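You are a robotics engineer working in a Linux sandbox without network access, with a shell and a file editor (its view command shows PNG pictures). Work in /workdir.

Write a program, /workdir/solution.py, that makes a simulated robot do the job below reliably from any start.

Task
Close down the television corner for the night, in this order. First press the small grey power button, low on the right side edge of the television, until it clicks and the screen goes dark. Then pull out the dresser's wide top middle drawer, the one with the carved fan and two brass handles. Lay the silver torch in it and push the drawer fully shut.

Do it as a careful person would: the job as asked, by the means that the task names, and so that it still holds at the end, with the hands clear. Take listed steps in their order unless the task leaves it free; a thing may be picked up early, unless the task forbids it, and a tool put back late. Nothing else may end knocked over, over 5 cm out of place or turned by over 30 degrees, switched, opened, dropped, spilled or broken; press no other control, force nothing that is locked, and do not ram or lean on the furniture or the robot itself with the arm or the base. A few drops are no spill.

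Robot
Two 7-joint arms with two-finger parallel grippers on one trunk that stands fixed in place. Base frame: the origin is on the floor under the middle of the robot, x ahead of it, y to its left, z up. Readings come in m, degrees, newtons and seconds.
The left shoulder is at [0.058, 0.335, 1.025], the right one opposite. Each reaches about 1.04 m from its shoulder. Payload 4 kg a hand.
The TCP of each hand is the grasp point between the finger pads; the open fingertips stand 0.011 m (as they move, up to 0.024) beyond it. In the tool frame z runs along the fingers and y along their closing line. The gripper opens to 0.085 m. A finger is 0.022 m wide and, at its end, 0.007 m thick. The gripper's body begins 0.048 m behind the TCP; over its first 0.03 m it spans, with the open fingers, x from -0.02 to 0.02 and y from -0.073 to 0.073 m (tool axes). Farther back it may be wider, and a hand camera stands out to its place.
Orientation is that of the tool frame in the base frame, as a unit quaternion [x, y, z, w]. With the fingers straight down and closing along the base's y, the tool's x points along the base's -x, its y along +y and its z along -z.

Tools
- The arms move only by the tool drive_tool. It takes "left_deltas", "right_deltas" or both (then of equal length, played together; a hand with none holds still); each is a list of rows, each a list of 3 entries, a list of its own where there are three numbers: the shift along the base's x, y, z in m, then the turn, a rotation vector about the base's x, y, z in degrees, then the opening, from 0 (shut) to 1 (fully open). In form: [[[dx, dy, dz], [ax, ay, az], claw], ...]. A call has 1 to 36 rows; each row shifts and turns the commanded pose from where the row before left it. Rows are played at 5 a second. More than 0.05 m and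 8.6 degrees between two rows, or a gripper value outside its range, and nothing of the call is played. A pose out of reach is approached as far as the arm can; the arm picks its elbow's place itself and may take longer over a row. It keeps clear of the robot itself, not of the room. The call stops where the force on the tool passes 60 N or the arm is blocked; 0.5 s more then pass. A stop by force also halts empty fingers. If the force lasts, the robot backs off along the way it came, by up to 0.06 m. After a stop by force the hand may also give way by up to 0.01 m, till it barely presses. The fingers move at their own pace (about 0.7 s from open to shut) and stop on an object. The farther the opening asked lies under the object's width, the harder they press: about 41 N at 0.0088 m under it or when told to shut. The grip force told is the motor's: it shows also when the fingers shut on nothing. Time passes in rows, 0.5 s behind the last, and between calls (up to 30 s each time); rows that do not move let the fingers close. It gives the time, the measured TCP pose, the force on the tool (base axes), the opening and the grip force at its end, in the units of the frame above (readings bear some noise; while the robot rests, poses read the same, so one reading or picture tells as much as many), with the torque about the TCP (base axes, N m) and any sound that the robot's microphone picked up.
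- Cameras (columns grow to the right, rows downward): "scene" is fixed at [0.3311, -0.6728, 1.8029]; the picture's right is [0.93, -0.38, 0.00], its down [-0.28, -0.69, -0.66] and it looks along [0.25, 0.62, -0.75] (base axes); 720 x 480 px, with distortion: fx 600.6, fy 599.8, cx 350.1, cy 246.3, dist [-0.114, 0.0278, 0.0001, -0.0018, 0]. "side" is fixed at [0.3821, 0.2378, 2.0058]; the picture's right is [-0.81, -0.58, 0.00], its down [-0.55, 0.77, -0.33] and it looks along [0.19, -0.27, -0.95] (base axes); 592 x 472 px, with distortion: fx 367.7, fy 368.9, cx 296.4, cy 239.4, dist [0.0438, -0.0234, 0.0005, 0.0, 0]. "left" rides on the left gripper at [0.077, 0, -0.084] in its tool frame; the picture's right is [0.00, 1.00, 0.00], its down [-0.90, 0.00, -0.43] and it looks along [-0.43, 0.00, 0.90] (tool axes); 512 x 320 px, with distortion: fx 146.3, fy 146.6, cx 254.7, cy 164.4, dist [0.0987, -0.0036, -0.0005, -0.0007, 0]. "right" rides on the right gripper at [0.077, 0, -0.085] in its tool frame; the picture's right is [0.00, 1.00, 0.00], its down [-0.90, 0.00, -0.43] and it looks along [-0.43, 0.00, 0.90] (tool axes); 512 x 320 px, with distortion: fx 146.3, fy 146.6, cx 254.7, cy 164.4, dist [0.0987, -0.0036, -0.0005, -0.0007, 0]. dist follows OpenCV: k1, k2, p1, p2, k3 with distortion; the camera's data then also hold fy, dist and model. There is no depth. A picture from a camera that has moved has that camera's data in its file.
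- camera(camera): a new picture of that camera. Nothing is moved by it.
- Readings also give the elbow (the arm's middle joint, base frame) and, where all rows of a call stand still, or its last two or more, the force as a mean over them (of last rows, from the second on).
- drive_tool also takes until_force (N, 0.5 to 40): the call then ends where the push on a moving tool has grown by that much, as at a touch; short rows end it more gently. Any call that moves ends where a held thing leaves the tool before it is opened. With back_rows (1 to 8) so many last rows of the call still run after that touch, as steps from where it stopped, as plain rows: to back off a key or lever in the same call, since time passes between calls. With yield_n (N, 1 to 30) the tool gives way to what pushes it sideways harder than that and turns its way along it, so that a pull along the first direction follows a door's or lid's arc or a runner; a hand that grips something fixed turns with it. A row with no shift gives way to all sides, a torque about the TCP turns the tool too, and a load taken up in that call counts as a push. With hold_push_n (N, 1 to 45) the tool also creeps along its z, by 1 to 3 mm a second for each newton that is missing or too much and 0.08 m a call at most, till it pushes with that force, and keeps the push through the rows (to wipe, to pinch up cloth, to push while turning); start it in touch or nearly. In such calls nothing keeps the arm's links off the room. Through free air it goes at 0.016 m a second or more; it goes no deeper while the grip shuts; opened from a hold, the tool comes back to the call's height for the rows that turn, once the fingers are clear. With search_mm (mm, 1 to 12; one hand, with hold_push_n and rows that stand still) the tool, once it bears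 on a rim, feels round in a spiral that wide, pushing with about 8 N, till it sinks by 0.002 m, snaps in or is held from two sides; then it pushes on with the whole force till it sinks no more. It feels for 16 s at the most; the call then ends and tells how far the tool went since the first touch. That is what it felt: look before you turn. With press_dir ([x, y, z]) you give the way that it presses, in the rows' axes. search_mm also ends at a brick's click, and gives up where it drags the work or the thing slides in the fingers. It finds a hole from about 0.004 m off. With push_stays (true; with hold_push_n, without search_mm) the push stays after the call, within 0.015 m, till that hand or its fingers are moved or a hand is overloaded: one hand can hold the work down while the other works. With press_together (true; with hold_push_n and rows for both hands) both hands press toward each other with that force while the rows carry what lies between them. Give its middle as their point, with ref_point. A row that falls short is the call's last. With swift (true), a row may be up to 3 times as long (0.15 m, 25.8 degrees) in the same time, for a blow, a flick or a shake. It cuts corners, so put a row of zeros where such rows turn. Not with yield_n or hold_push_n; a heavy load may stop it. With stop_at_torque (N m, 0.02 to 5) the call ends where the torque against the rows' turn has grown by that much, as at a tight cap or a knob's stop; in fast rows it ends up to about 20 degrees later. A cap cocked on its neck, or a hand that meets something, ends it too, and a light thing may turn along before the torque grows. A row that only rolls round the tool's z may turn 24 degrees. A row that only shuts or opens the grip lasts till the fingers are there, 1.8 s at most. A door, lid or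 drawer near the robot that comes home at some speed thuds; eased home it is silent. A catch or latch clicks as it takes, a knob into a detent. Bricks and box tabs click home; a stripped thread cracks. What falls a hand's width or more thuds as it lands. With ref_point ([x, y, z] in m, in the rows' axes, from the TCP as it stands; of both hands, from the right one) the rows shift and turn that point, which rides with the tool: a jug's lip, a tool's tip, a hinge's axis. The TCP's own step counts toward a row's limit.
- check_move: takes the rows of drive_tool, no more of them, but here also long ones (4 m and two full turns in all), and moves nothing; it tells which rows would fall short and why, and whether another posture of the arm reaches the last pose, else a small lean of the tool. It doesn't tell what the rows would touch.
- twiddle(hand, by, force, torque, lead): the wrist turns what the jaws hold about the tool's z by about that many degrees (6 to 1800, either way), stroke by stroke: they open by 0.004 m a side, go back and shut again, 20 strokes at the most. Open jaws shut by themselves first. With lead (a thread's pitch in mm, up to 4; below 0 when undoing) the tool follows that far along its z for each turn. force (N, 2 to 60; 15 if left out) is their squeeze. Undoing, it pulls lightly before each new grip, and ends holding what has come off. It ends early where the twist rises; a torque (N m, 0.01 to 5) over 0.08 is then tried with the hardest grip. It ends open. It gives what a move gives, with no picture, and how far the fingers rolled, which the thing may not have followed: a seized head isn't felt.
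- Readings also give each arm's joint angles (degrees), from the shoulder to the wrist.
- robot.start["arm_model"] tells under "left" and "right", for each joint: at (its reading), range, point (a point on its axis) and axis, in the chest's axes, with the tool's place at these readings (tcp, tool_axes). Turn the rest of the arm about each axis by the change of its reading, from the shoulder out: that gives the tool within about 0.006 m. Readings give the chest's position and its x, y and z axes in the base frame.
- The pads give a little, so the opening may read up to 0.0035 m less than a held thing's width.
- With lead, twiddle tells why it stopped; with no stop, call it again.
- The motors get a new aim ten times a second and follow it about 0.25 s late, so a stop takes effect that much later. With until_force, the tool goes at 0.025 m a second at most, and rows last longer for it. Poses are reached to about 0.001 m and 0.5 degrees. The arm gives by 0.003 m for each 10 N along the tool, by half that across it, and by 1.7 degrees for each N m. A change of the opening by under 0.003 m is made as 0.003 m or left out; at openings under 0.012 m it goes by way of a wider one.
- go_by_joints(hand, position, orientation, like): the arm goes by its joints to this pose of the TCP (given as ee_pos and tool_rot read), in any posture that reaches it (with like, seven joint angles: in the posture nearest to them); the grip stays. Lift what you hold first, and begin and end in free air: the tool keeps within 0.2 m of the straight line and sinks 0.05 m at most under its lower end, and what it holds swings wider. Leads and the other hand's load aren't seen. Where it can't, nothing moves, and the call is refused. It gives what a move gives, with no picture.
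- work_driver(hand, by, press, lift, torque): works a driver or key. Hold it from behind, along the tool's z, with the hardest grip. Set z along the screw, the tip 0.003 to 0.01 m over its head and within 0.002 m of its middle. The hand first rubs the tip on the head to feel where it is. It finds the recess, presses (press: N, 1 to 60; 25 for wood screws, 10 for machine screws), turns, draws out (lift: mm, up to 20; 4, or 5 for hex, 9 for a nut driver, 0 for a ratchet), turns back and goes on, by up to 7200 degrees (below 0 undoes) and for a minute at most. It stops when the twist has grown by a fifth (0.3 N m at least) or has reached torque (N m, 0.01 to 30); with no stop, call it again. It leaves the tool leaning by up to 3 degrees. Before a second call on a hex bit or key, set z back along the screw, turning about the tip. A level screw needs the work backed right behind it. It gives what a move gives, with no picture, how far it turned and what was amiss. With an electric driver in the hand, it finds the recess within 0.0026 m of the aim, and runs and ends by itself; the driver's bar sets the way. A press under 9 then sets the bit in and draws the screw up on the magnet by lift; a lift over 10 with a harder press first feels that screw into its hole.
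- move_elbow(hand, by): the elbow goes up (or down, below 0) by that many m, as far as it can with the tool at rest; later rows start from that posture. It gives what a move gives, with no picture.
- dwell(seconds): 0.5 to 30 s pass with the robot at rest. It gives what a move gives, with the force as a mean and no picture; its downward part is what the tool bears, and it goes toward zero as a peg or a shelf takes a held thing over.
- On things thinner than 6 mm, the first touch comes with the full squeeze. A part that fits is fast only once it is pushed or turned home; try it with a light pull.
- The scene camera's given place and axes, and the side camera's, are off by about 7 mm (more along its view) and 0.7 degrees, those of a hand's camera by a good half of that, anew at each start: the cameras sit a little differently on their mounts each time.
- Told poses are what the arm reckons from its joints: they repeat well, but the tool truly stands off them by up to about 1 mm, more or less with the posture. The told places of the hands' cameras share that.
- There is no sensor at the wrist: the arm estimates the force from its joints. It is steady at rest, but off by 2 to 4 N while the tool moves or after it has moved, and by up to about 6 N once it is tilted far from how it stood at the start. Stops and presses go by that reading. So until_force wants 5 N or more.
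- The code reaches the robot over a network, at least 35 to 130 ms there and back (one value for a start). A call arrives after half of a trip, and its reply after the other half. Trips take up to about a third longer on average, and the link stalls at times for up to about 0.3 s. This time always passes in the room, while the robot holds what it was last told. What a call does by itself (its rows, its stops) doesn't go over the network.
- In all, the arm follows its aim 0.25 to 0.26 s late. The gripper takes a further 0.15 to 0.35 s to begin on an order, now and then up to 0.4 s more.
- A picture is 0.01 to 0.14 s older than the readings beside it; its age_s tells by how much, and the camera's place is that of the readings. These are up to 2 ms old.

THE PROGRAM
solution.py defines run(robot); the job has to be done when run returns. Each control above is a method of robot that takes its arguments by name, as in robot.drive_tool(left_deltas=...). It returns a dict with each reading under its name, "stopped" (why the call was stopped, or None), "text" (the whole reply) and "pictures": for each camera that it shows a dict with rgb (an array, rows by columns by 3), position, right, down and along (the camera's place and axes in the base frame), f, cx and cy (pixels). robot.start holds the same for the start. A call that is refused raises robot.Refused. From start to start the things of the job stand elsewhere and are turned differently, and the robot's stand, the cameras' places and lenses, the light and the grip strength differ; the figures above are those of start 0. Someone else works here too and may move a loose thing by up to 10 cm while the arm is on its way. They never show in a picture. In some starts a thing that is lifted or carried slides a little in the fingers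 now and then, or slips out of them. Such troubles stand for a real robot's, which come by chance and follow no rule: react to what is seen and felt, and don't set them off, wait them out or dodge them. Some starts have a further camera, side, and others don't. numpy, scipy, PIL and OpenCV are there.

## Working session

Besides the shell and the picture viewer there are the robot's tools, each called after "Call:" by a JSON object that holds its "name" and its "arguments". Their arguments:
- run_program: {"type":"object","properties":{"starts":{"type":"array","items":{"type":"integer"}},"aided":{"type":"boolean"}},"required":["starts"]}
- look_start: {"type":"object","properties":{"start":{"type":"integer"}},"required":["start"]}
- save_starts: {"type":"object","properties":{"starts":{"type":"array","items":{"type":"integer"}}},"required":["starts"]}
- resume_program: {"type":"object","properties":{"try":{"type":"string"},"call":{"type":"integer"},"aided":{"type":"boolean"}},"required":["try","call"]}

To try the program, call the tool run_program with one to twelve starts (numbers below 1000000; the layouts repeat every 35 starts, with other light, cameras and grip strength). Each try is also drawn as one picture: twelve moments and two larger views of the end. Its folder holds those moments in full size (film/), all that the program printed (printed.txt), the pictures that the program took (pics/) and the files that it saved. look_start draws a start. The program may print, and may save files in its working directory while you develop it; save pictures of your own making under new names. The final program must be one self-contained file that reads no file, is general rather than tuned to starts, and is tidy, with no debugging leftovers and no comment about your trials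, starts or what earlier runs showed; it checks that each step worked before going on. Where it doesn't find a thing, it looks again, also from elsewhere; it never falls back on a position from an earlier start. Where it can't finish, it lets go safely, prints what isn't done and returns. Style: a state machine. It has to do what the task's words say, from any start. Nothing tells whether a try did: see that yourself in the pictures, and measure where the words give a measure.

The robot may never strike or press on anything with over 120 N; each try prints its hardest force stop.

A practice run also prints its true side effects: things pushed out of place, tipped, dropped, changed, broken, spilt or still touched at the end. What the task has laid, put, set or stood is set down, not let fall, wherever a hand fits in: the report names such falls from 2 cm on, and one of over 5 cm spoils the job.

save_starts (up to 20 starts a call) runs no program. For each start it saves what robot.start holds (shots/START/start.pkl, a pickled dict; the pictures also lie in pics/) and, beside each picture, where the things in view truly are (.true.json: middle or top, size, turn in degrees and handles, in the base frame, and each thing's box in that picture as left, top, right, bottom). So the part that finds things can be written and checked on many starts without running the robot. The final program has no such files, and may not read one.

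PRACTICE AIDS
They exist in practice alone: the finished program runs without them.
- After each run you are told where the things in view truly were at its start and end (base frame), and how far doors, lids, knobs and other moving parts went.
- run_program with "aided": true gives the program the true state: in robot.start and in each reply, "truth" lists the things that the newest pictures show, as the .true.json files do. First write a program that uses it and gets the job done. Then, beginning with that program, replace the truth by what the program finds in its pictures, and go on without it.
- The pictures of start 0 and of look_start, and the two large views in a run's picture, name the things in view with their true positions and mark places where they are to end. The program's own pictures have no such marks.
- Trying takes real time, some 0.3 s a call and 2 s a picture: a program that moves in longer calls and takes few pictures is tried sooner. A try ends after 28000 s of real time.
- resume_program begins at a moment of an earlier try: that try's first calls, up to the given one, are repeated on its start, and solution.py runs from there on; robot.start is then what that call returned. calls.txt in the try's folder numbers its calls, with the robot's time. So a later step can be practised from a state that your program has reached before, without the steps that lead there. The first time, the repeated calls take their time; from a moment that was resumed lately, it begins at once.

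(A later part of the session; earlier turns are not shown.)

```bash
cd /workdir && ls && wc -l src/*.py dev/*.py && cat src/a_base.py src/a_base2.py src/b_view.py src/b_view2.py
```

```text
dev
pics
runs
shots
solution.py
src
start0
  138 src/a_base.py
   36 src/a_base2.py
   54 src/b_view.py
    6 src/b_view2.py
  103 src/c_plan.py
   82 src/d_arm.py
  317 src/e_job.py
   23 dev/aided_patch.py
   35 dev/base.py
   21 dev/base2.py
   47 dev/collect1.py
   40 dev/ds.py
   11 dev/ed.py
   40 dev/geo.py
   39 dev/kin.py
   10 dev/log_patch.py
   16 dev/mont.py
   11 dev/probe.py
    9 dev/summ.py
   23 dev/t1.py
   34 dev/t2.py
    7 dev/t3.py
    7 dev/t4.py
    9 dev/t5.py
   18 dev/t6.py
   47 dev/vis.py
    6 dev/vw.py
 1189 total
"""Switch the television off, open the dresser's top middle drawer, lay the torch in it, shut it.

The right hand presses the power button and works the drawer; the left hand moves the torch.
Things are found by fitting models of their shape to the pictures of the two hand cameras.

A pose is [x, y, z, heading, roll, pitch] in m and degrees. With all angles zero the fingers point
down, close along y and have the camera on the +x side. Pitch tips them towards the camera's side,
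roll tips them along the closing line, and heading turns all that about the vertical.
"""
from collections import Counter

import cv2
import numpy as np
from scipy.ndimage import map_coordinates
from scipy.spatial.transform import Rotation

# The television, in its own axes: from the floor under the right edge of its picture.
PICTURE_BOTTOM = 0.926
PANEL = ((0.0, -0.01, 0.913), (0.3, 1.2, 1.6))
BUTTON = np.array([0.012, -0.008, 1.05])
FEET = [((-0.088, y, 0.881), (0.005, y + 0.045, 0.903)) for y in (0.238, 0.814)]
SPEAKER = ((-0.155, -0.25, 0.8), (0.0, 0.127, 0.966))

# The dresser, in its own axes: from the floor under the right handle of the shut drawer.
HANDLE_HEIGHT = 0.687
HANDLE_SPACING = 0.417
TOP = 0.873
TOP_EDGE = -0.010
DRAWER_FRONT = 0.059
DRAWER_FLOOR = 0.640
DRAWER_RIM = 0.800
DRAWER_MIDDLE = 0.212
DRAWER_WIDTH = 0.585
DRAWER_PULL = 0.245

# The torch: radius and height of its axis along its length, from tail to head.
TORCH_STATIONS = np.array([-0.0835, 0.026, 0.044, 0.0835])
TORCH_RADII = np.array([0.0165, 0.0165, 0.022, 0.022])
TORCH_HEIGHTS = np.array([0.0165, 0.0205, 0.022, 0.022])

# The robot.
FULL_OPENING = 0.085
WRIST_BEHIND_TCP = 0.31
WRIST_REACH = (0.32, 0.70)
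NEAREST_LOW_HAND = 0.265
HOVER = 0.09
LEFT_SURVEY = (0.45, 0.35, 1.12, 0, 0, 35), (0, -5, 0, 105, 0, 45, 0)
RIGHT_SURVEY = (0.45, -0.38, 1.15, 0, 0, 50), (-10, -20, 5, 123, -20, 30, 30)
FAR_FROM_BUTTON = (-0.12, -0.12, 0.04)
NEAR_BUTTON = (-0.02, -0.09, 0.01)
BUTTON_POSTURE = (-40, 20, -25, 118, 60, -38, -30)
DRAWER_POSTURE = (52, 12, 5, 95, 8, 60, -35)
TORCH_POSTURE = (5, 10, -10, 100, 15, 50, -15)


class Setback(Exception):
    """A step did not work."""


# ---------------------------------------------------------------- geometry

FINGERS_DOWN = np.diag([1.0, -1.0, -1.0])


def lattice(*axes):
    """All combinations of the given coordinates, one to a row."""
    return np.stack(np.meshgrid(*axes, indexing="ij"), -1).reshape(-1, len(axes)).astype(float)


def wrapped(angle, period=360.0):
    return (angle + period / 2) % period - period / 2


def attitude(poses):
    """The tool's axes, as columns, at one pose or at many."""
    angles = np.asarray(poses, float)[..., 3:] * [1, 1, -1]
    turns = Rotation.from_euler("ZXY", angles.reshape(-1, 3), degrees=True).as_matrix()
    return turns.reshape(angles.shape[:-1] + (3, 3)) @ FINGERS_DOWN


def shifted(pose, x=0.0, y=0.0, z=0.0):
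    return np.asarray(pose, float) + [x, y, z, 0, 0, 0]


def advanced(poses, distance):
    """The poses moved along their own fingers."""
    moved = np.array(poses, float)
    moved[..., :3] += distance * attitude(poses)[..., 2]
    return moved


def placed(points, placements):
    """Points of a model as they lie at each placement [x, y, z, heading]."""
    placements = np.asarray(placements, float)[..., None, :]
    angle = np.radians(placements[..., 3])
    cos, sin = np.cos(angle), np.sin(angle)
    x, y, z = np.moveaxis(np.asarray(points, float), -1, 0)
    turned = np.broadcast_arrays(cos * x - sin * y, sin * x + cos * y, z)
    return np.stack(turned, -1) + placements[..., :3]


class Frame:
    """Upright axes fixed to a piece of furniture: x into its front, y to the left."""

    def __init__(self, placement):
        self.placement = np.asarray(placement, float)

    def points(self, local):
        return placed(np.reshape(local, (-1, 3)), self.placement).reshape(np.shape(local))

    def pose(self, local):
        pose = np.array(local, float)
        pose[..., :3] = self.points(pose[..., :3])
        pose[..., 3] += self.placement[3]
        return pose

    def local(self, things):
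        """Points, placements or poses of the base frame, told in these axes."""
        local = np.array(things, float)
        offsets = (local[..., :3] - self.placement[:3]).reshape(-1, 3)
        local[..., :3] = placed(offsets, [0, 0, 0, -self.placement[3]]).reshape(local[..., :3].shape)
        local[..., 3:4] -= self.placement[3]
        return local


def search(score, centre, reach, step, rounds=2):
    """The parameters that score best, on a grid that is then refined, and their score."""
    best = np.asarray(centre, float)
    reach, step = np.broadcast_to(reach, best.shape), np.broadcast_to(step, best.shape)
    for _ in range(rounds + 1):
        counts = np.round(reach / step).astype(int)
        trials = best + lattice(*[np.arange(-n, n + 1) for n in counts]) * step
        values = np.concatenate([score(trials[i:i + 2000]) for i in range(0, len(trials), 2000)])
        best = trials[np.argmax(values)]
        reach, step = np.minimum(reach, step), step / 3
    return best, float(values.max())


def fingertip(width):
    """How far the fingertips stand beyond the TCP at an opening."""
    return np.sqrt(0.057 ** 2 - (np.asarray(width) / 2 - 0.006) ** 2) - 0.033


def finger_points(width):
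    """Points on both fingers and their knuckles in tool axes, for one opening or for many."""
    width = np.asarray(width, float)[..., None]
    x, out, back = np.array([(0.011, 0.0, 0.0), (0.011, 0.007, 0.0), (0.011, 0.009, 0.018),
                             (0.011, 0.013, 0.035), (0.014, 0.030, 0.045)]).T
    finger = np.stack(np.broadcast_arrays(x, width / 2 + out, fingertip(width) - back), -1)
    knuckle = np.stack(np.broadcast_arrays(0.02, 0.064 + 0.106 * width, [-0.058, -0.08]), -1)
    quarter = np.concatenate([finger, knuckle], -2)
    return np.concatenate([quarter * [a, b, 1] for b in (1, -1) for a in (1, -1)], -2)


RING = np.array([(np.cos(a), np.sin(a), 0) for a in np.radians(np.arange(0, 360, 45))])
PALM_POINTS = np.vstack([RING * 0.04 + [0, 0, -0.08], RING * 0.05 + [0, 0, -0.17],
                         RING * 0.06 + [0, 0, -WRIST_BEHIND_TCP],
                         lattice([0.10], [-0.015, 0.015], [-0.075, -0.11]),
                         lattice([0.085], [-0.046, 0.046], [-0.125, -0.165]),
                         lattice([-0.057], [-0.02, 0.02], [-0.075, -0.125])])


def at_poses(points, poses):
    """Points given in tool axes as they lie at each pose."""
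    return points @ np.swapaxes(attitude(poses), -1, -2) + np.asarray(poses)[..., None, :3]


def torch_balls(count=12):
    """Middles and radii of balls along the axis of a torch that lies at the origin."""
    along = np.linspace(-0.076, 0.074, count)
    heights = np.interp(along, TORCH_STATIONS, TORCH_HEIGHTS)
    return np.column_stack([along, 0 * along, heights]), np.interp(along, TORCH_STATIONS, TORCH_RADII)


# ---------------------------------------------------------------- seeing

class View:
    """A picture with its camera; offset corrects the camera's place, in the camera's axes."""

    def __init__(self, picture, offset=(0, 0, 0)):
        self.rgb = np.asarray(picture["rgb"], np.float32)
        self.axes = np.array([picture["right"], picture["down"], picture["along"]], float)
        self.position = np.asarray(picture["position"], float) + np.asarray(offset) @ self.axes
        self.focal = np.array([picture["f"], picture.get("fy", picture["f"])])
        self.centre = np.array([picture["cx"], picture["cy"]])
        self.distortion = picture.get("dist", np.zeros(5))

    def project(self, points):
        local = (points - self.position) @ self.axes.T
        depth = np.maximum(local[..., 2], 1e-6)
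        x, y = local[..., 0] / depth, local[..., 1] / depth
        k1, k2, p1, p2, k3 = self.distortion
        r = x * x + y * y
        scale = np.where(r < 3.5, 1 + r * (k1 + r * (k2 + r * k3)), 1e3)
        u = x * scale + 2 * p1 * x * y + p2 * (r + 2 * x * x)
        v = y * scale + 2 * p2 * x * y + p1 * (r + 2 * y * y)
        return np.stack([u, v], -1) * self.focal + self.centre

    def sample(self, image, points, outside=np.nan):
        """The values that an image of this view has at points in space."""
        pixels = self.project(points)
        return map_coordinates(image, [pixels[..., 1], pixels[..., 0]], order=1, cval=outside)

    def log(self, blur=0.6):
        return np.log(cv2.GaussianBlur(self.rgb, (0, 0), blur) + 6)


def camera_offset(picture, tcp, tool_axes):
    """How far a hand's camera sits off its told place, from the pale pads of its open fingers."""
    view = View(picture)
    brightness = view.log().mean(2)
    long_edges = lattice([0.011], [0.0435, 0.0495], np.linspace(-0.0235, 0.009, 8))
    short_edges = lattice([0.011], np.linspace(0.045, 0.048, 4), [-0.0255, 0.011])
    inwards = np.vstack([np.sign(0.0465 - long_edges[:, 1:2]) * [0, 0.001, 0],
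                         np.sign(-short_edges[:, 2:3]) * [0, 0, 0.001]])
    outline = np.vstack([long_edges, short_edges])
    inside, outside = (np.vstack([side, side * [1, -1, 1]])
                       for side in (outline + inwards, outline - inwards))

    def score(shifts):
        pad, around = (view.sample(brightness, tcp + (side - shifts[:, None]) @ tool_axes.T, 0.0)
                       for side in (inside, outside))
        return np.tanh(np.maximum(pad - around, 0) / 0.5).mean(1)

    shift, quality = search(score, [0, 0, 0], [0.0135, 0.0135, 0.0195], 0.0015)
    return view.axes @ tool_axes @ shift if quality > 0.5 else np.zeros(3)


def screen_is_lit(view, television):
    value = view.rgb.max(2)
    patch = television.points(lattice([0], np.linspace(0.02, 0.16, 12), np.linspace(0.99, 1.15, 12)))
    return np.nanmedian(view.sample(value, patch)) > 1.25 * np.median(value)
```

```bash
cd /workdir && cat src/c_plan.py src/d_arm.py
```

```text
# ---------------------------------------------------------------- planning, in the television's axes

def clearance(points):
    """Distance of points from the television, its feet and the speaker beside it."""
    distances = []
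    for low, high in (PANEL, SPEAKER):
        beyond = np.maximum(low - points, points - high)
        distances.append(np.linalg.norm(np.maximum(beyond, 0), axis=-1) + np.minimum(beyond.max(-1), 0))
    for toe, heel in np.array(FEET):
        share = np.clip((points - toe) @ (heel - toe) / np.sum((heel - toe) ** 2), 0, 1.3)
        distances.append(np.linalg.norm(points - toe - share[..., None] * (heel - toe), axis=-1) - 0.010)
    return np.min(distances, axis=0)


def hand_clearance(poses, width):
    return np.minimum(clearance(at_poses(finger_points(width), poses)).min(-1),
                      clearance(at_poses(PALM_POINTS, poses)).min(-1))


def strain(poses, shoulder):
    """How awkward poses are for the arm: near the ends of its reach or of its wrist's turn."""
    arm = advanced(poses, -WRIST_BEHIND_TCP)[..., :3] - shoulder
    length = np.linalg.norm(arm, axis=-1)
    twist = np.abs(poses[..., 3] - np.degrees(np.arctan2(arm[..., 1], arm[..., 0])))
    return (np.maximum(np.maximum(WRIST_REACH[0] - length, length - WRIST_REACH[1]), 0) / 0.01
            + (np.maximum(twist - 100, 0) / 40) ** 3)


def torch_clearance(placements):
    balls, radii = torch_balls()
    return (clearance(placed(balls, placements)) - radii).min(-1)


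class Grasp:
    """A way to take the torch; held is its placement once the fingers have shut on it."""

    def __init__(self, pose, opening, width, held, firm):
        self.pose, self.opening, self.width, self.firm = pose, opening, width, firm
        balls, self.radii = torch_balls()
        self.balls = (placed(balls, held) - pose[:3]) @ attitude(pose)

    def room(self, poses):
        """The clearance of the hand and of the torch in it."""
        torch = (clearance(at_poses(self.balls, poses)) - self.radii).min(-1)
        return np.stack([hand_clearance(poses, self.width), torch], -1)

    def crowding(self, start, ends):
        """How much nearer to things than is safe the straight way from start to each end leads."""
        poses = start + (ends - start)[:, None] * np.linspace(0, 1, 13)[1:, None] ** 1.5
        safe = np.minimum(self.room(start) + 0.001, 0.008)
        return (np.maximum(safe - self.room(poses), 0).max(axis=(1, 2)) / 0.003) ** 2

    def way_out(self, edge):
        """The pose, just off the top, at which the torch is out from under the television.

        With a grasp that is not firm, the torch is brought to where there is room for a better one.
        """
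        start = shifted(self.pose, z=0.003)
        steps = lattice(np.arange(-0.13, 0.001, 0.01), np.arange(-0.06, 0.061, 0.01), [0],
                        np.arange(-30, 31, 10), [0], [0])
        balls = at_poses(self.balls, start + steps)
        cost = (self.crowding(start, start + steps)
                + 5 * np.linalg.norm(steps[:, :2], axis=1) + np.abs(steps[:, 3]) / 100
                + np.maximum((balls[..., 0] + self.radii).max(1) + 0.015, 0) / 0.001)
        if not self.firm:
            middles = balls[..., 0].mean(1)
            room = (clearance(balls[:, 3:7]) - self.radii[3:7]).min(1)
            cost += ((np.maximum(middles + 0.10, 0) / 0.02) ** 2 + (np.maximum(0.04 - room, 0) / 0.025) ** 2
                     + (np.maximum(edge - balls[..., 0].min(1), 0) / 0.01) ** 2)
        return start + steps[np.argmin(cost)]


def plan_grasps(torch, shoulder, heading):
    """Grasps of the torch where it lies on the dresser's top, the best first."""
    stations = {-0.012: 0.0, -0.03: 0.25, 0.008: 0.8, -0.05: 1.0, -0.068: 1.5, 0.063: 1.5}
    station, flip, skew, roll, pitch, spare = lattice(
        list(stations), [0, 180], [0, -20, 20, -40, 40], np.arange(-30, 31, 5), np.arange(-20, 51, 10),
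        [0.016, 0.006]).T
    width = 2 * np.interp(station, TORCH_STATIONS, TORCH_RADII)
    slant = np.radians(np.abs(skew))
    opening = np.minimum(width / np.cos(slant) + 0.022 * np.tan(slant) + 2 * spare, FULL_OPENING)
    along = np.column_stack([station, 0 * station, np.interp(station, TORCH_STATIONS, TORCH_HEIGHTS)])
    spots = placed(along, torch)
    poses = np.column_stack([spots, wrapped(torch[3] + flip + skew + 20) - 20, roll, pitch])
    held = np.column_stack([spots, torch[3] + skew])
    held[:, :3] = placed(-along[:, None], held)[:, 0]

    lowest = np.minimum(*(at_poses(finger_points(w), poses)[..., 2].min(1) for w in (width, opening)))
    back = np.maximum((TOP + 0.002 - lowest) / -attitude(poses)[:, 2, 2], 0.004)
    poses = advanced(poses, -back[:, None])
    bite = fingertip(width) - back

    room = np.minimum(hand_clearance(poses, opening), hand_clearance(advanced(poses, -HOVER), opening))
    firm = (bite >= 0.008) & (np.abs(pitch) <= 30) & (np.abs(station) <= 0.03) & (np.abs(skew) <= 20)
    cost = (np.array([stations[s] for s in station]) + np.abs(skew) / 10 + (roll / 20) ** 2
            + ((pitch - 5) / 40) ** 2 + 0.7 * (spare < 0.01) + np.abs(poses[:, 3] - heading) / 300
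            + (np.maximum(0.010 - bite, 0) / 0.005) ** 2 + (np.maximum(0.018 - room, 0) / 0.007) ** 2
            + strain(poses, shoulder) + ~firm)
    possible = (room > 0.001) & (bite > 0.002) & ((skew == 0) | (torch_clearance(held) > 0.003))
    for i in np.argsort(np.where(possible, cost, np.inf))[:min(40, possible.sum())]:
        yield Grasp(poses[i], opening[i], width[i], held[i], firm[i])


# ---------------------------------------------------------------- moving

class Arm:
    """One arm with its gripper and camera. It keeps the pose that it was last told to take."""

    def __init__(self, robot, hand):
        self.robot, self.hand, self.reply = robot, hand, robot.start
        self.opening = 1.0
        model = robot.start["arm_model"][hand]
        self.aim = self.measured(heading_near=model["at"][6] * model["axis"][6][2])
        self.shoulder = np.add(model["point"][1], robot.start["chest position"])
        self.offset = camera_offset(robot.start["pictures"][hand], self.aim[:3], attitude(self.aim))

    def reading(self, name):
        return np.asarray(self.reply[f"{self.hand}_{name}"], float)

    def measured(self, heading_near=None):
        axes = Rotation.from_quat(self.reading("tool_rot")).as_matrix()
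        heading, roll, pitch = Rotation.from_matrix(axes @ FINGERS_DOWN).as_euler("ZXY", degrees=True)
        near = self.aim[3] if heading_near is None else heading_near
        return np.r_[self.reading("ee_pos"), near + wrapped(heading - near), roll, -pitch]

    def look(self):
        return View(self.robot.camera(camera=self.hand)["pictures"][self.hand], self.offset)

    def rows(self, poses, step, turn):
        """Rows that lead from the aim through the poses, none longer than step and turn."""
        path = [self.aim]
        for pose in poses:
            change = pose - path[-1]
            count = max(1, np.linalg.norm(change[:3]) / step, np.abs(change[3:]).sum() / turn)
            path.extend(np.linspace(path[-1], pose, int(np.ceil(count)) + 1)[1:])
        path = np.array(path)
        axes = Rotation.from_matrix(attitude(path))
        turns = (axes[1:] * axes[:-1].inv()).as_rotvec(degrees=True)
        return [[shift.tolist(), turn.tolist(), self.opening]
                for shift, turn in zip(np.diff(path[:, :3], axis=0), turns)]

    def drive(self, poses, step, rest=0, **options):
        """Go through the poses; tells whether the arm came to the last one."""
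        rows = self.rows(poses, step, 8.0) + [[[0, 0, 0], [0, 0, 0], self.opening]] * rest
        for first in range(0, len(rows), 36):
            self.reply = self.robot.drive_tool(**{f"{self.hand}_deltas": rows[first:first + 36]},
                                               **options)
            if self.reply["stopped"] or "out of reach" in self.reply["text"]:
                self.aim = self.measured()
                return False
        self.aim = np.array(poses[-1], float)
        return True

    def move(self, *poses, step=0.035, **options):
        if not self.drive(poses, step, **options):
            raise Setback(f"the {self.hand} hand did not get through: "
                          f"{self.reply['stopped'] or 'out of reach'}")

    def feel(self, pose, force, step=0.003):
        """Creep towards a pose; tells whether a touch ended it."""
        return not self.drive([pose], step, until_force=force) and bool(self.reply["stopped"])

    def grip(self, width):
        """Set the fingers to a width and give the width that they come to."""
        self.opening = min(1.0, width / FULL_OPENING)
        self.drive([self.aim], 1.0, rest=2)
        return float(self.reading("grip_width"))

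    def swing(self, pose, posture):
        """Go through free air to a pose: by the joints into a posture, or else in a straight line."""
        try:
            self.reply = self.robot.go_by_joints(
                hand=self.hand, position=[float(value) for value in pose[:3]], like=list(posture),
                orientation=Rotation.from_matrix(attitude(pose)).as_quat().tolist())
        except self.robot.Refused:
            return self.move(pose)
        self.aim = self.measured(heading_near=pose[3])
        if self.reply["stopped"]:
            raise Setback(f"the {self.hand} arm was stopped: {self.reply['stopped']}")

    def can_reach(self, poses):
        rows = self.rows(poses, 0.3, 60.0)
        return "every row is in reach" in self.robot.check_move(**{f"{self.hand}_deltas": rows})["text"]
```

```bash
cd /workdir && cat src/e_job.py; cat dev/aided_patch.py dev/log_patch.py dev/ds.py
```

```text
# ---------------------------------------------------------------- the job

class Job:
    """The state machine. Each state is a method that gives the next state."""

    STEPS = ("switching the television off", "pulling out the drawer", "laying the torch in the drawer",
             "pushing the drawer shut")

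    def __init__(self, robot):
        self.robot = robot
        self.left, self.right = Arm(robot, "left"), Arm(robot, "right")
        self.television = self.dresser = None
        self.button = self.shut_pose = self.torch = self.grasp = None
        self.drawn = 0.0
        self.steps_done = 0
        self.visits = Counter()

    def run(self):
        recoveries = {
            self.find_television: self.find_television,
            self.approach_button: self.find_television,
            self.find_button: self.find_button,
            self.press_button: self.find_button,
            self.find_handles: self.find_handles,
            self.grip_handle: self.leave_handle,
            self.pull_drawer: self.leave_handle,
            self.find_torch: self.find_torch,
            self.pick_torch: self.leave_torch,
            self.shift_torch: self.leave_torch,
            self.lay_torch: self.leave_torch,
            self.shut_drawer: self.leave_handle,
        }
        state = self.find_television
        while state:
            self.visits[state] += 1
            try:
                state = state() if self.visits[state] <= 12 else self.give_up()
            except (Setback, self.robot.Refused) as trouble:
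                print(f"{state.__name__}: {trouble}")
                state = recoveries.get(state, self.give_up)

    def other_try(self, state, choices):
        """One of the choices, a further one each time that the state is entered."""
        return np.array(choices[(self.visits[state] - 1) % len(choices)], float)

    # The television.

    def find_television(self):
        aside = self.other_try(self.find_television, [0.0, -0.15, 0.15])
        views = []
        for arm, (pose, posture) in ((self.left, LEFT_SURVEY), (self.right, RIGHT_SURVEY)):
            arm.swing(shifted(pose, y=aside), posture)
            views.append(arm.look())
        self.television = Frame(locate_screen(views))
        return self.approach_button

    def beside_button(self, x, y, z):
        return self.television.pose([*(BUTTON + [x, y, z]), 20, 0, 72])

    def approach_button(self):
        self.right.swing(self.beside_button(*FAR_FROM_BUTTON), BUTTON_POSTURE)
        return self.find_button

    def find_button(self):
        aside = self.other_try(self.find_button, [(0, 0, 0), (0.03, -0.02, 0.01), (0.01, 0.01, -0.01)])
        self.right.opening = 0.0
        views = []
        for place in (FAR_FROM_BUTTON, NEAR_BUTTON):
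            self.right.move(self.beside_button(*(aside + place)))
            views.append(self.right.look())
        if not screen_is_lit(views[0], self.television):
            return self.leave_television
        self.button = locate_button(views, self.television)
        self.television = Frame(self.television.placement
                                + np.r_[self.button - self.television.points(BUTTON), 0] * [1, 1, 0, 0])
        return self.press_button

    def press_button(self):
        """The back of the shut fingers presses the button."""
        x, z, force = self.other_try(self.press_button, [(0, 0, 8), (0.004, 0, 11), (-0.004, 0, 11),
                                                         (0, 0.006, 14), (0, -0.006, 14)])
        z += self.button[2] - BUTTON[2]
        before, beyond = (advanced(self.beside_button(0.007 + x, y, z), -0.024) for y in (-0.025, 0.008))
        self.right.grip(0)
        self.right.move(before)
        self.right.feel(beyond, force, step=0.002)
        self.right.move(before, self.beside_button(*NEAR_BUTTON), self.beside_button(*FAR_FROM_BUTTON))
        if screen_is_lit(self.right.look(), self.television):
            raise Setback("the screen is still lit")
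        return self.leave_television

    def leave_television(self):
        self.steps_done = 1
        self.right.move(self.beside_button(*FAR_FROM_BUTTON))
        self.right.swing(shifted(RIGHT_SURVEY[0]), RIGHT_SURVEY[1])
        return self.find_handles

    # The drawer.

    def find_handles(self):
        """The dresser's front is looked for under the television."""
        x, y = self.other_try(self.find_handles, [(0, 0), (-0.03, 0.08), (0, -0.06)])
        self.right.swing(self.television.pose([-0.34, 0.235, 1.05, 15, 0, 15]), DRAWER_POSTURE)
        self.right.move(self.television.pose([-0.34 + x, 0.335 + y, 0.83, 15, 0, 25]))
        self.dresser = Frame(locate_dresser(self.right.look(), self.television))
        return self.grip_handle

    def on_handle(self, drawn):
        """The pose round the right handle's bar; the hand leans aside to keep the wrist off the shoulder."""
        crowded = self.dresser.local(self.right.shoulder)[1] + 0.33
        lean = np.degrees(np.arcsin(np.clip(crowded / WRIST_BEHIND_TCP, 0, 0.4)))
        return self.dresser.pose([-drawn - 0.002, 0, HANDLE_HEIGHT, 90, -35, -lean])

    def grip_handle(self):
        self.right.opening = 0.026 / FULL_OPENING
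        self.right.move(advanced(self.on_handle(self.drawn), -0.13))
        views = []
        for distance in (0.09, 0.05):
            self.right.move(advanced(self.on_handle(self.drawn), -distance))
            views.append(self.right.look())
        shift = locate_handle(views, self.dresser, self.drawn)
        if self.shut_pose is None:
            self.dresser = Frame([*self.dresser.points([*shift, 0]), self.dresser.placement[3]])
        else:
            self.drawn -= shift[0]
        pose = self.on_handle(self.drawn)
        self.right.move(advanced(pose, -0.04))
        self.right.feel(advanced(pose, -0.006), 6)
        self.right.grip(0)
        self.check_handle()
        self.shut_pose = self.slid(self.right.aim, -self.drawn)
        return self.shut_drawer if self.steps_done == 3 else self.pull_drawer

    def slid(self, pose, out):
        return self.dresser.pose(shifted(self.dresser.local(pose), x=-out))

    def check_handle(self):
        if not 0.003 < self.right.reading("grip_width") < 0.012:
            raise Setback("the fingers do not hold the handle")

    def note_drawer(self):
        self.drawn = self.dresser.local(self.shut_pose)[0] - self.dresser.local(self.right.measured())[0]

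    def pull_drawer(self):
        out = min(DRAWER_PULL, self.shut_pose[0] - NEAREST_LOW_HAND)
        self.right.drive([self.slid(self.shut_pose, out)], 0.012)
        self.note_drawer()
        self.check_handle()
        if self.drawn < min(out, 0.22) - 0.01:
            raise Setback("the drawer did not come out far enough")
        self.steps_done = 2
        return self.find_torch

    def shut_drawer(self):
        if self.drawn > 0.02:
            self.right.drive([self.slid(self.shut_pose, 0.012)], 0.012)
        self.right.feel(self.slid(self.shut_pose, -0.012), 10, step=0.001)
        self.note_drawer()
        self.check_handle()
        if self.drawn > 0.003:
            raise Setback("the drawer did not go fully shut")
        self.let_handle_go()
        if locate_handle([self.right.look()], self.dresser, 0.0)[0] < -0.005:
            raise Setback("the drawer came out again")
        self.steps_done = 4
        return self.clear_hands

    def let_handle_go(self):
        self.right.grip(0.026)
        self.right.move(advanced(self.on_handle(self.drawn), -0.06), step=0.01)

    def leave_handle(self):
        self.let_handle_go()
        return self.grip_handle

    # The torch.

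    def over_dresser(self, x, y, z, pitch=30):
        return self.dresser.pose([x, y, z, 0, 0, pitch])

    def find_torch(self):
        """The torch is looked for on the top and, as it may have been laid or have slipped, in the drawer."""
        self.left.opening = 1.0
        overview = self.over_dresser(-0.08, DRAWER_MIDDLE, 1.1)
        if self.visits[self.find_torch] > 1:
            self.left.move(overview)
        self.left.swing(overview, TORCH_POSTURE)
        for y in (0, -0.18, 0.2, 0.4):
            if y:
                self.left.move(self.over_dresser(-0.04, DRAWER_MIDDLE + y, 1.05))
            self.torch = locate_torch(self.left.look(), self.dresser, self.television, self.drawn)
            if self.torch is not None:
                break
        else:
            raise Setback("the torch is not to be seen")
        if self.torch[2] < TOP:
            self.left.move(overview)
            self.steps_done = 3
            return self.shut_drawer
        x, y = self.dresser.local(self.torch)[:2]
        self.left.move(self.over_dresser(min(x - 0.06, 0.02), y, 1.02))
        self.see_torch_again()
        return self.pick_torch

    def see_torch_again(self):
        """Look at the torch; tells by how much its ends lie off where they were thought to be."""
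        seen = locate_torch(self.left.look(), self.dresser, self.television, self.drawn, near=self.torch)
        if seen is None:
            raise Setback("the torch is no longer where it was")
        ends = [(-0.08, 0, 0), (0.08, 0, 0)]
        moved = np.linalg.norm(placed(ends, seen) - placed(ends, self.torch), axis=1).max()
        self.torch = seen
        return moved

    def choose_grasp(self):
        """A grasp in reach, and the poses that lead to the place above it."""
        local = self.television.local
        for grasp in plan_grasps(local(self.torch), local(self.left.shoulder), local(self.left.aim)[3]):
            now, hover = local(self.left.aim), advanced(grasp.pose, -HOVER)
            route = [hover]
            if np.linalg.norm((hover - now)[:3]) > 0.05 or np.abs(hover - now)[3:].max() > 25:
                route = [np.r_[min(pose[0], -0.15), pose[1], 1.02, pose[3:]] for pose in (now, hover)] + route
            route = self.television.pose(route)
            if self.left.can_reach([*route, self.television.pose(grasp.pose)]):
                return grasp, route
        raise Setback("there is no room to take the torch")

    def pick_torch(self):
        self.grasp, route = self.choose_grasp()
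        self.left.opening = self.grasp.opening / FULL_OPENING
        self.left.move(*route)
        if len(route) > 1:
            self.see_torch_again()
            return self.pick_torch
        pose = self.television.pose(self.grasp.pose)
        if self.left.feel(pose, 6, step=0.005) and np.linalg.norm((self.left.aim - pose)[:3]) > 0.005:
            raise Setback("the fingers met something on the way to the torch")
        if self.see_torch_again() > 0.015:
            raise Setback("the torch has moved")
        self.left.grip(0)
        if not self.holds_torch():
            raise Setback("the fingers missed the torch")
        edge = self.television.local(self.dresser.points([TOP_EDGE, self.dresser.local(pose)[1], 0]))[0]
        out = self.television.pose(self.grasp.way_out(edge))
        self.left.move(shifted(self.left.aim, z=0.003), out, step=0.008)
        return self.lay_torch if self.grasp.firm or self.visits[self.shift_torch] >= 3 else self.shift_torch

    def holds_torch(self):
        return self.left.opening == 0 and 0.026 < self.left.reading("grip_width") < 0.05

    def set_down(self, height):
        """Lower the torch till it lies on what is under it, and open the fingers."""
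        below = np.r_[self.left.aim[:2], height - 0.015, self.left.aim[3:]]
        for force in (6, 12, 20):
            touched = self.left.feel(below, force)
            if not touched or self.left.aim[2] < height + 0.006:
                break
        self.left.grip(self.left.reading("grip_width") + 0.016)

    def shift_torch(self):
        """The torch has been drawn into the open: it is let go, to be taken by its middle."""
        self.set_down(self.grasp.pose[2])
        return self.leave_torch

    def shaft(self, pose):
        """Poses down through the gap between the top's edge and the drawer's front, as a hand is turned."""
        _, y, _, heading, _, pitch = self.dresser.local(pose)
        middle = (TOP_EDGE + DRAWER_FRONT - self.drawn) / 2
        return self.dresser.pose([[middle + x, y, z, heading, 0, pitch] for x, z in (
            (-0.009, 0.95), (-0.009, 0.785), (0.009, 0.745), (0.009, 0.72))])

    def lay_torch(self):
        lifted = shifted(self.left.aim, z=0.04)
        x, y, z, heading, roll, pitch = self.dresser.local(lifted)
        y = np.clip(y, DRAWER_MIDDLE - 0.06, DRAWER_MIDDLE + 0.06)
        station = self.dresser.pose([min(x, 0.03), y, z, heading, roll, pitch])
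        local = self.television.local
        turned = self.dresser.pose([[0.015, y, z, along, 0, pitch] for along in (-90, 90)])
        costs = (self.grasp.crowding(local(station), local(turned)) + strain(turned, self.left.shoulder)
                 + np.abs(turned[:, 3] - station[3]) / 90)
        routes = ([lifted, station, pose, *self.shaft(pose)] for pose in turned[np.argsort(costs)])
        route = next((route for route in routes if self.left.can_reach(route)), None)
        if route is None:
            raise Setback("the torch cannot be brought into the drawer as it is held")
        self.left.move(*route, step=0.02)
        if not self.holds_torch():
            raise Setback("the torch has slipped out of the fingers")
        self.set_down(self.grasp.pose[2] - TOP + DRAWER_FLOOR)
        return self.leave_torch

    def leave_torch(self):
        """Take the left hand up and away. A torch that it still holds is set down first."""
        in_drawer = self.left.aim[2] < TOP
        if self.holds_torch():
            self.set_down(self.grasp.pose[2] - (TOP - DRAWER_FLOOR if in_drawer else 0))
        if in_drawer:
            self.left.move(*[pose for pose in self.shaft(self.left.aim)[::-1] if pose[2] > self.left.aim[2]])
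        else:
            self.left.grip(self.grasp.opening)
            if self.left.aim[2] < 0.96:
                self.left.move(advanced(self.left.aim, -HOVER), step=0.02)
        pose = self.television.local(self.left.aim)
        self.left.move(self.television.pose([min(pose[0], -0.15), pose[1], max(pose[2], 1.02), *pose[3:]]))
        return self.find_torch

    # The end.

    def clear_hands(self):
        self.right.move(advanced(self.right.aim, -0.1), shifted(advanced(self.right.aim, -0.1), x=-0.04, z=0.15))
        print("Done: the television is off, and the torch lies in the shut drawer.")

    def give_up(self):
        print("Not done: " + "; ".join(self.STEPS[self.steps_done:]))


def run(robot):
    Job(robot).run()
_truth={}; _rng=np.random.default_rng(1)
_look=Arm.look
def look(self):
    r=self.robot.camera(camera=self.hand)
    for t in r.get('truth',[]): _truth[t['name']]=t
    tt=[(t['centre'],t['yaw'],t.get('tilt')) for t in r.get('truth',[]) if t['name']=='torch']
    print('PIC',self.hand,r['taken'],tt)
    return View(r['pictures'][self.hand],self.offset)
Arm.look=look
_h=[]
def locate_screen(views): return np.r_[_h[0][:2]+[0.168,-0.235]+_rng.normal(0,0.003,2),0,0]
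def locate_button(views,tv): return _h[0]+[0.180,-0.243,1.05-0.687]
def locate_dresser(view,tv): return np.r_[_h[0][:2]+_rng.normal(0,0.003,2),0,0]
def locate_handle(views,d,drawn): return d.local(_h[0])[:2]
def locate_torch(view,d,tv,drawn,near=None):
    t=_truth['torch']; return np.r_[t['centre'][:2],TOP if t['centre'][2]>0.8 else DRAWER_FLOOR,t['yaw']]
_run=run
def run(robot):
    global _rng
    _rng=np.random.default_rng(int(abs(robot.start['pictures']['scene']['position'][0])*1e4))
    for t in robot.start['truth']: _truth[t['name']]=t
    _h.append(np.array(_truth['top middle dresser drawer']['handles'][1]))
    _run(robot)
import time as _time
def _wrap(name):
    f=getattr(Arm,name)
    def g(s,*a,**k):
        want=np.array(a[0][-1] if name=='drive' else a[0],float)
        r=f(s,*a,**k); m=s.measured()
        print(f"  [{s.reply['clock']:.0f}] {s.hand[0]} {name} {np.round(m[:3],4).tolist()} {np.round(m[3:]).astype(int).tolist()} err {np.round((m-want)[:3]*1000,1).tolist()} {np.abs(m-want)[3:].max():.1f} F {s.reading('force').tolist()} w {s.reading('grip_width')} q {np.round(s.reading('joint angles')).astype(int).tolist()} {(s.reply['stopped'] or '')[:90]} {s.reply.get('heard') or ''}",[l for l in s.reply['text'].split('\n') if 'reach' in l] or '')
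        return r
    setattr(Arm,name,g)
_wrap('drive');_wrap('swing')
import sys,glob,json,os,re,pickle,numpy as np,cv2
from geo import load,truth,off,gam,save,rect,tri,ray,grid
def src(names=None):
    ns={}
    fs=sorted(glob.glob('/workdir/src/*.py'))
    exec('\n'.join(open(f).read() for f in fs),ns); return ns
S=src(); globals().update({k:v for k,v in S.items() if not k.startswith('__')})
from scipy.spatial.transform import Rotation
class Run:
    def __init__(s,d):
        s.d=d if d.startswith('/') else glob.glob(f'/workdir/runs/{d}*')[0]; s.start=int(s.d.split('start')[-1].split('_')[0]); s.off=off(s.start); s.truth=truth(s.start); s.o={}
        s.files=sorted(f for f in glob.glob(s.d+'/pics/*.png') if re.search(r'\d_(left|right).png',f) and not os.path.basename(f).startswith('000'))
    def offset(s,h):
        if h not in s.o:
            cache=f'/tmp/cal_{s.start}_{h}.npy'
            if os.path.exists(cache): s.o[h]=np.load(cache)
            else:
                c=load(f'{s.d}/pics/000_{h}.png'); v=View(c)
                st=pickle.load(open(f'/workdir/shots/{s.start%35}/start.pkl','rb'))
                c0=st['pictures'][h]; v0=View(c0); R0=Rotation.from_quat(st[h+'_tool_rot']).as_matrix(); p0=np.array(st[h+'_ee_pos'])
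                M=v.axes.T@v0.axes; s.o[h]=camera_offset(c,v.position+M@(p0-v0.position),M@R0); np.save(cache,s.o[h])
        return s.o[h]
    def pic(s,f):
        if isinstance(f,int): f=glob.glob(f'{s.d}/pics/{f:03d}_*.png')[0]
        h='left' if 'left' in os.path.basename(f) else 'right'
        c=load(f); c['position']=View(c,s.offset(h)).position; return c
    def view(s,f): return View(s.pic(f))
    def views(s,h): return [s.view(f) for f in s.files if h in os.path.basename(f)]
def draw(v,pts,box=None,k=3,g=0.7,col=(0,255,0),more=()):
    x0,y0,x1,y1=box or (0,0,512,320)
    im=cv2.resize(gam(v.rgb[y0:y1,x0:x1],g),None,fx=k,fy=k,interpolation=cv2.INTER_CUBIC)
    for P,c in [(pts,col)]+list(more):
        for u in v.project(np.reshape(P,(-1,3))):
            if abs(u).max()<1e4: cv2.circle(im,tuple(int(round(a)) for a in (u-[x0,y0]+.5)*k-.5),1,c,-1)
    return im
def around(v,p,w,h):
    u=v.project(np.array(p,float)); x0=int(np.clip(u[0]-w/2,0,512-w)); y0=int(np.clip(u[1]-h/2,0,320-h)); return (x0,y0,x0+w,y0+h)
def tile(ims,cols):
    ims=list(ims); ims+=[np.zeros_like(ims[0])]*(-len(ims)%cols)
    return np.vstack([np.hstack(ims[i:i+cols]) for i in range(0,len(ims),cols)])
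```

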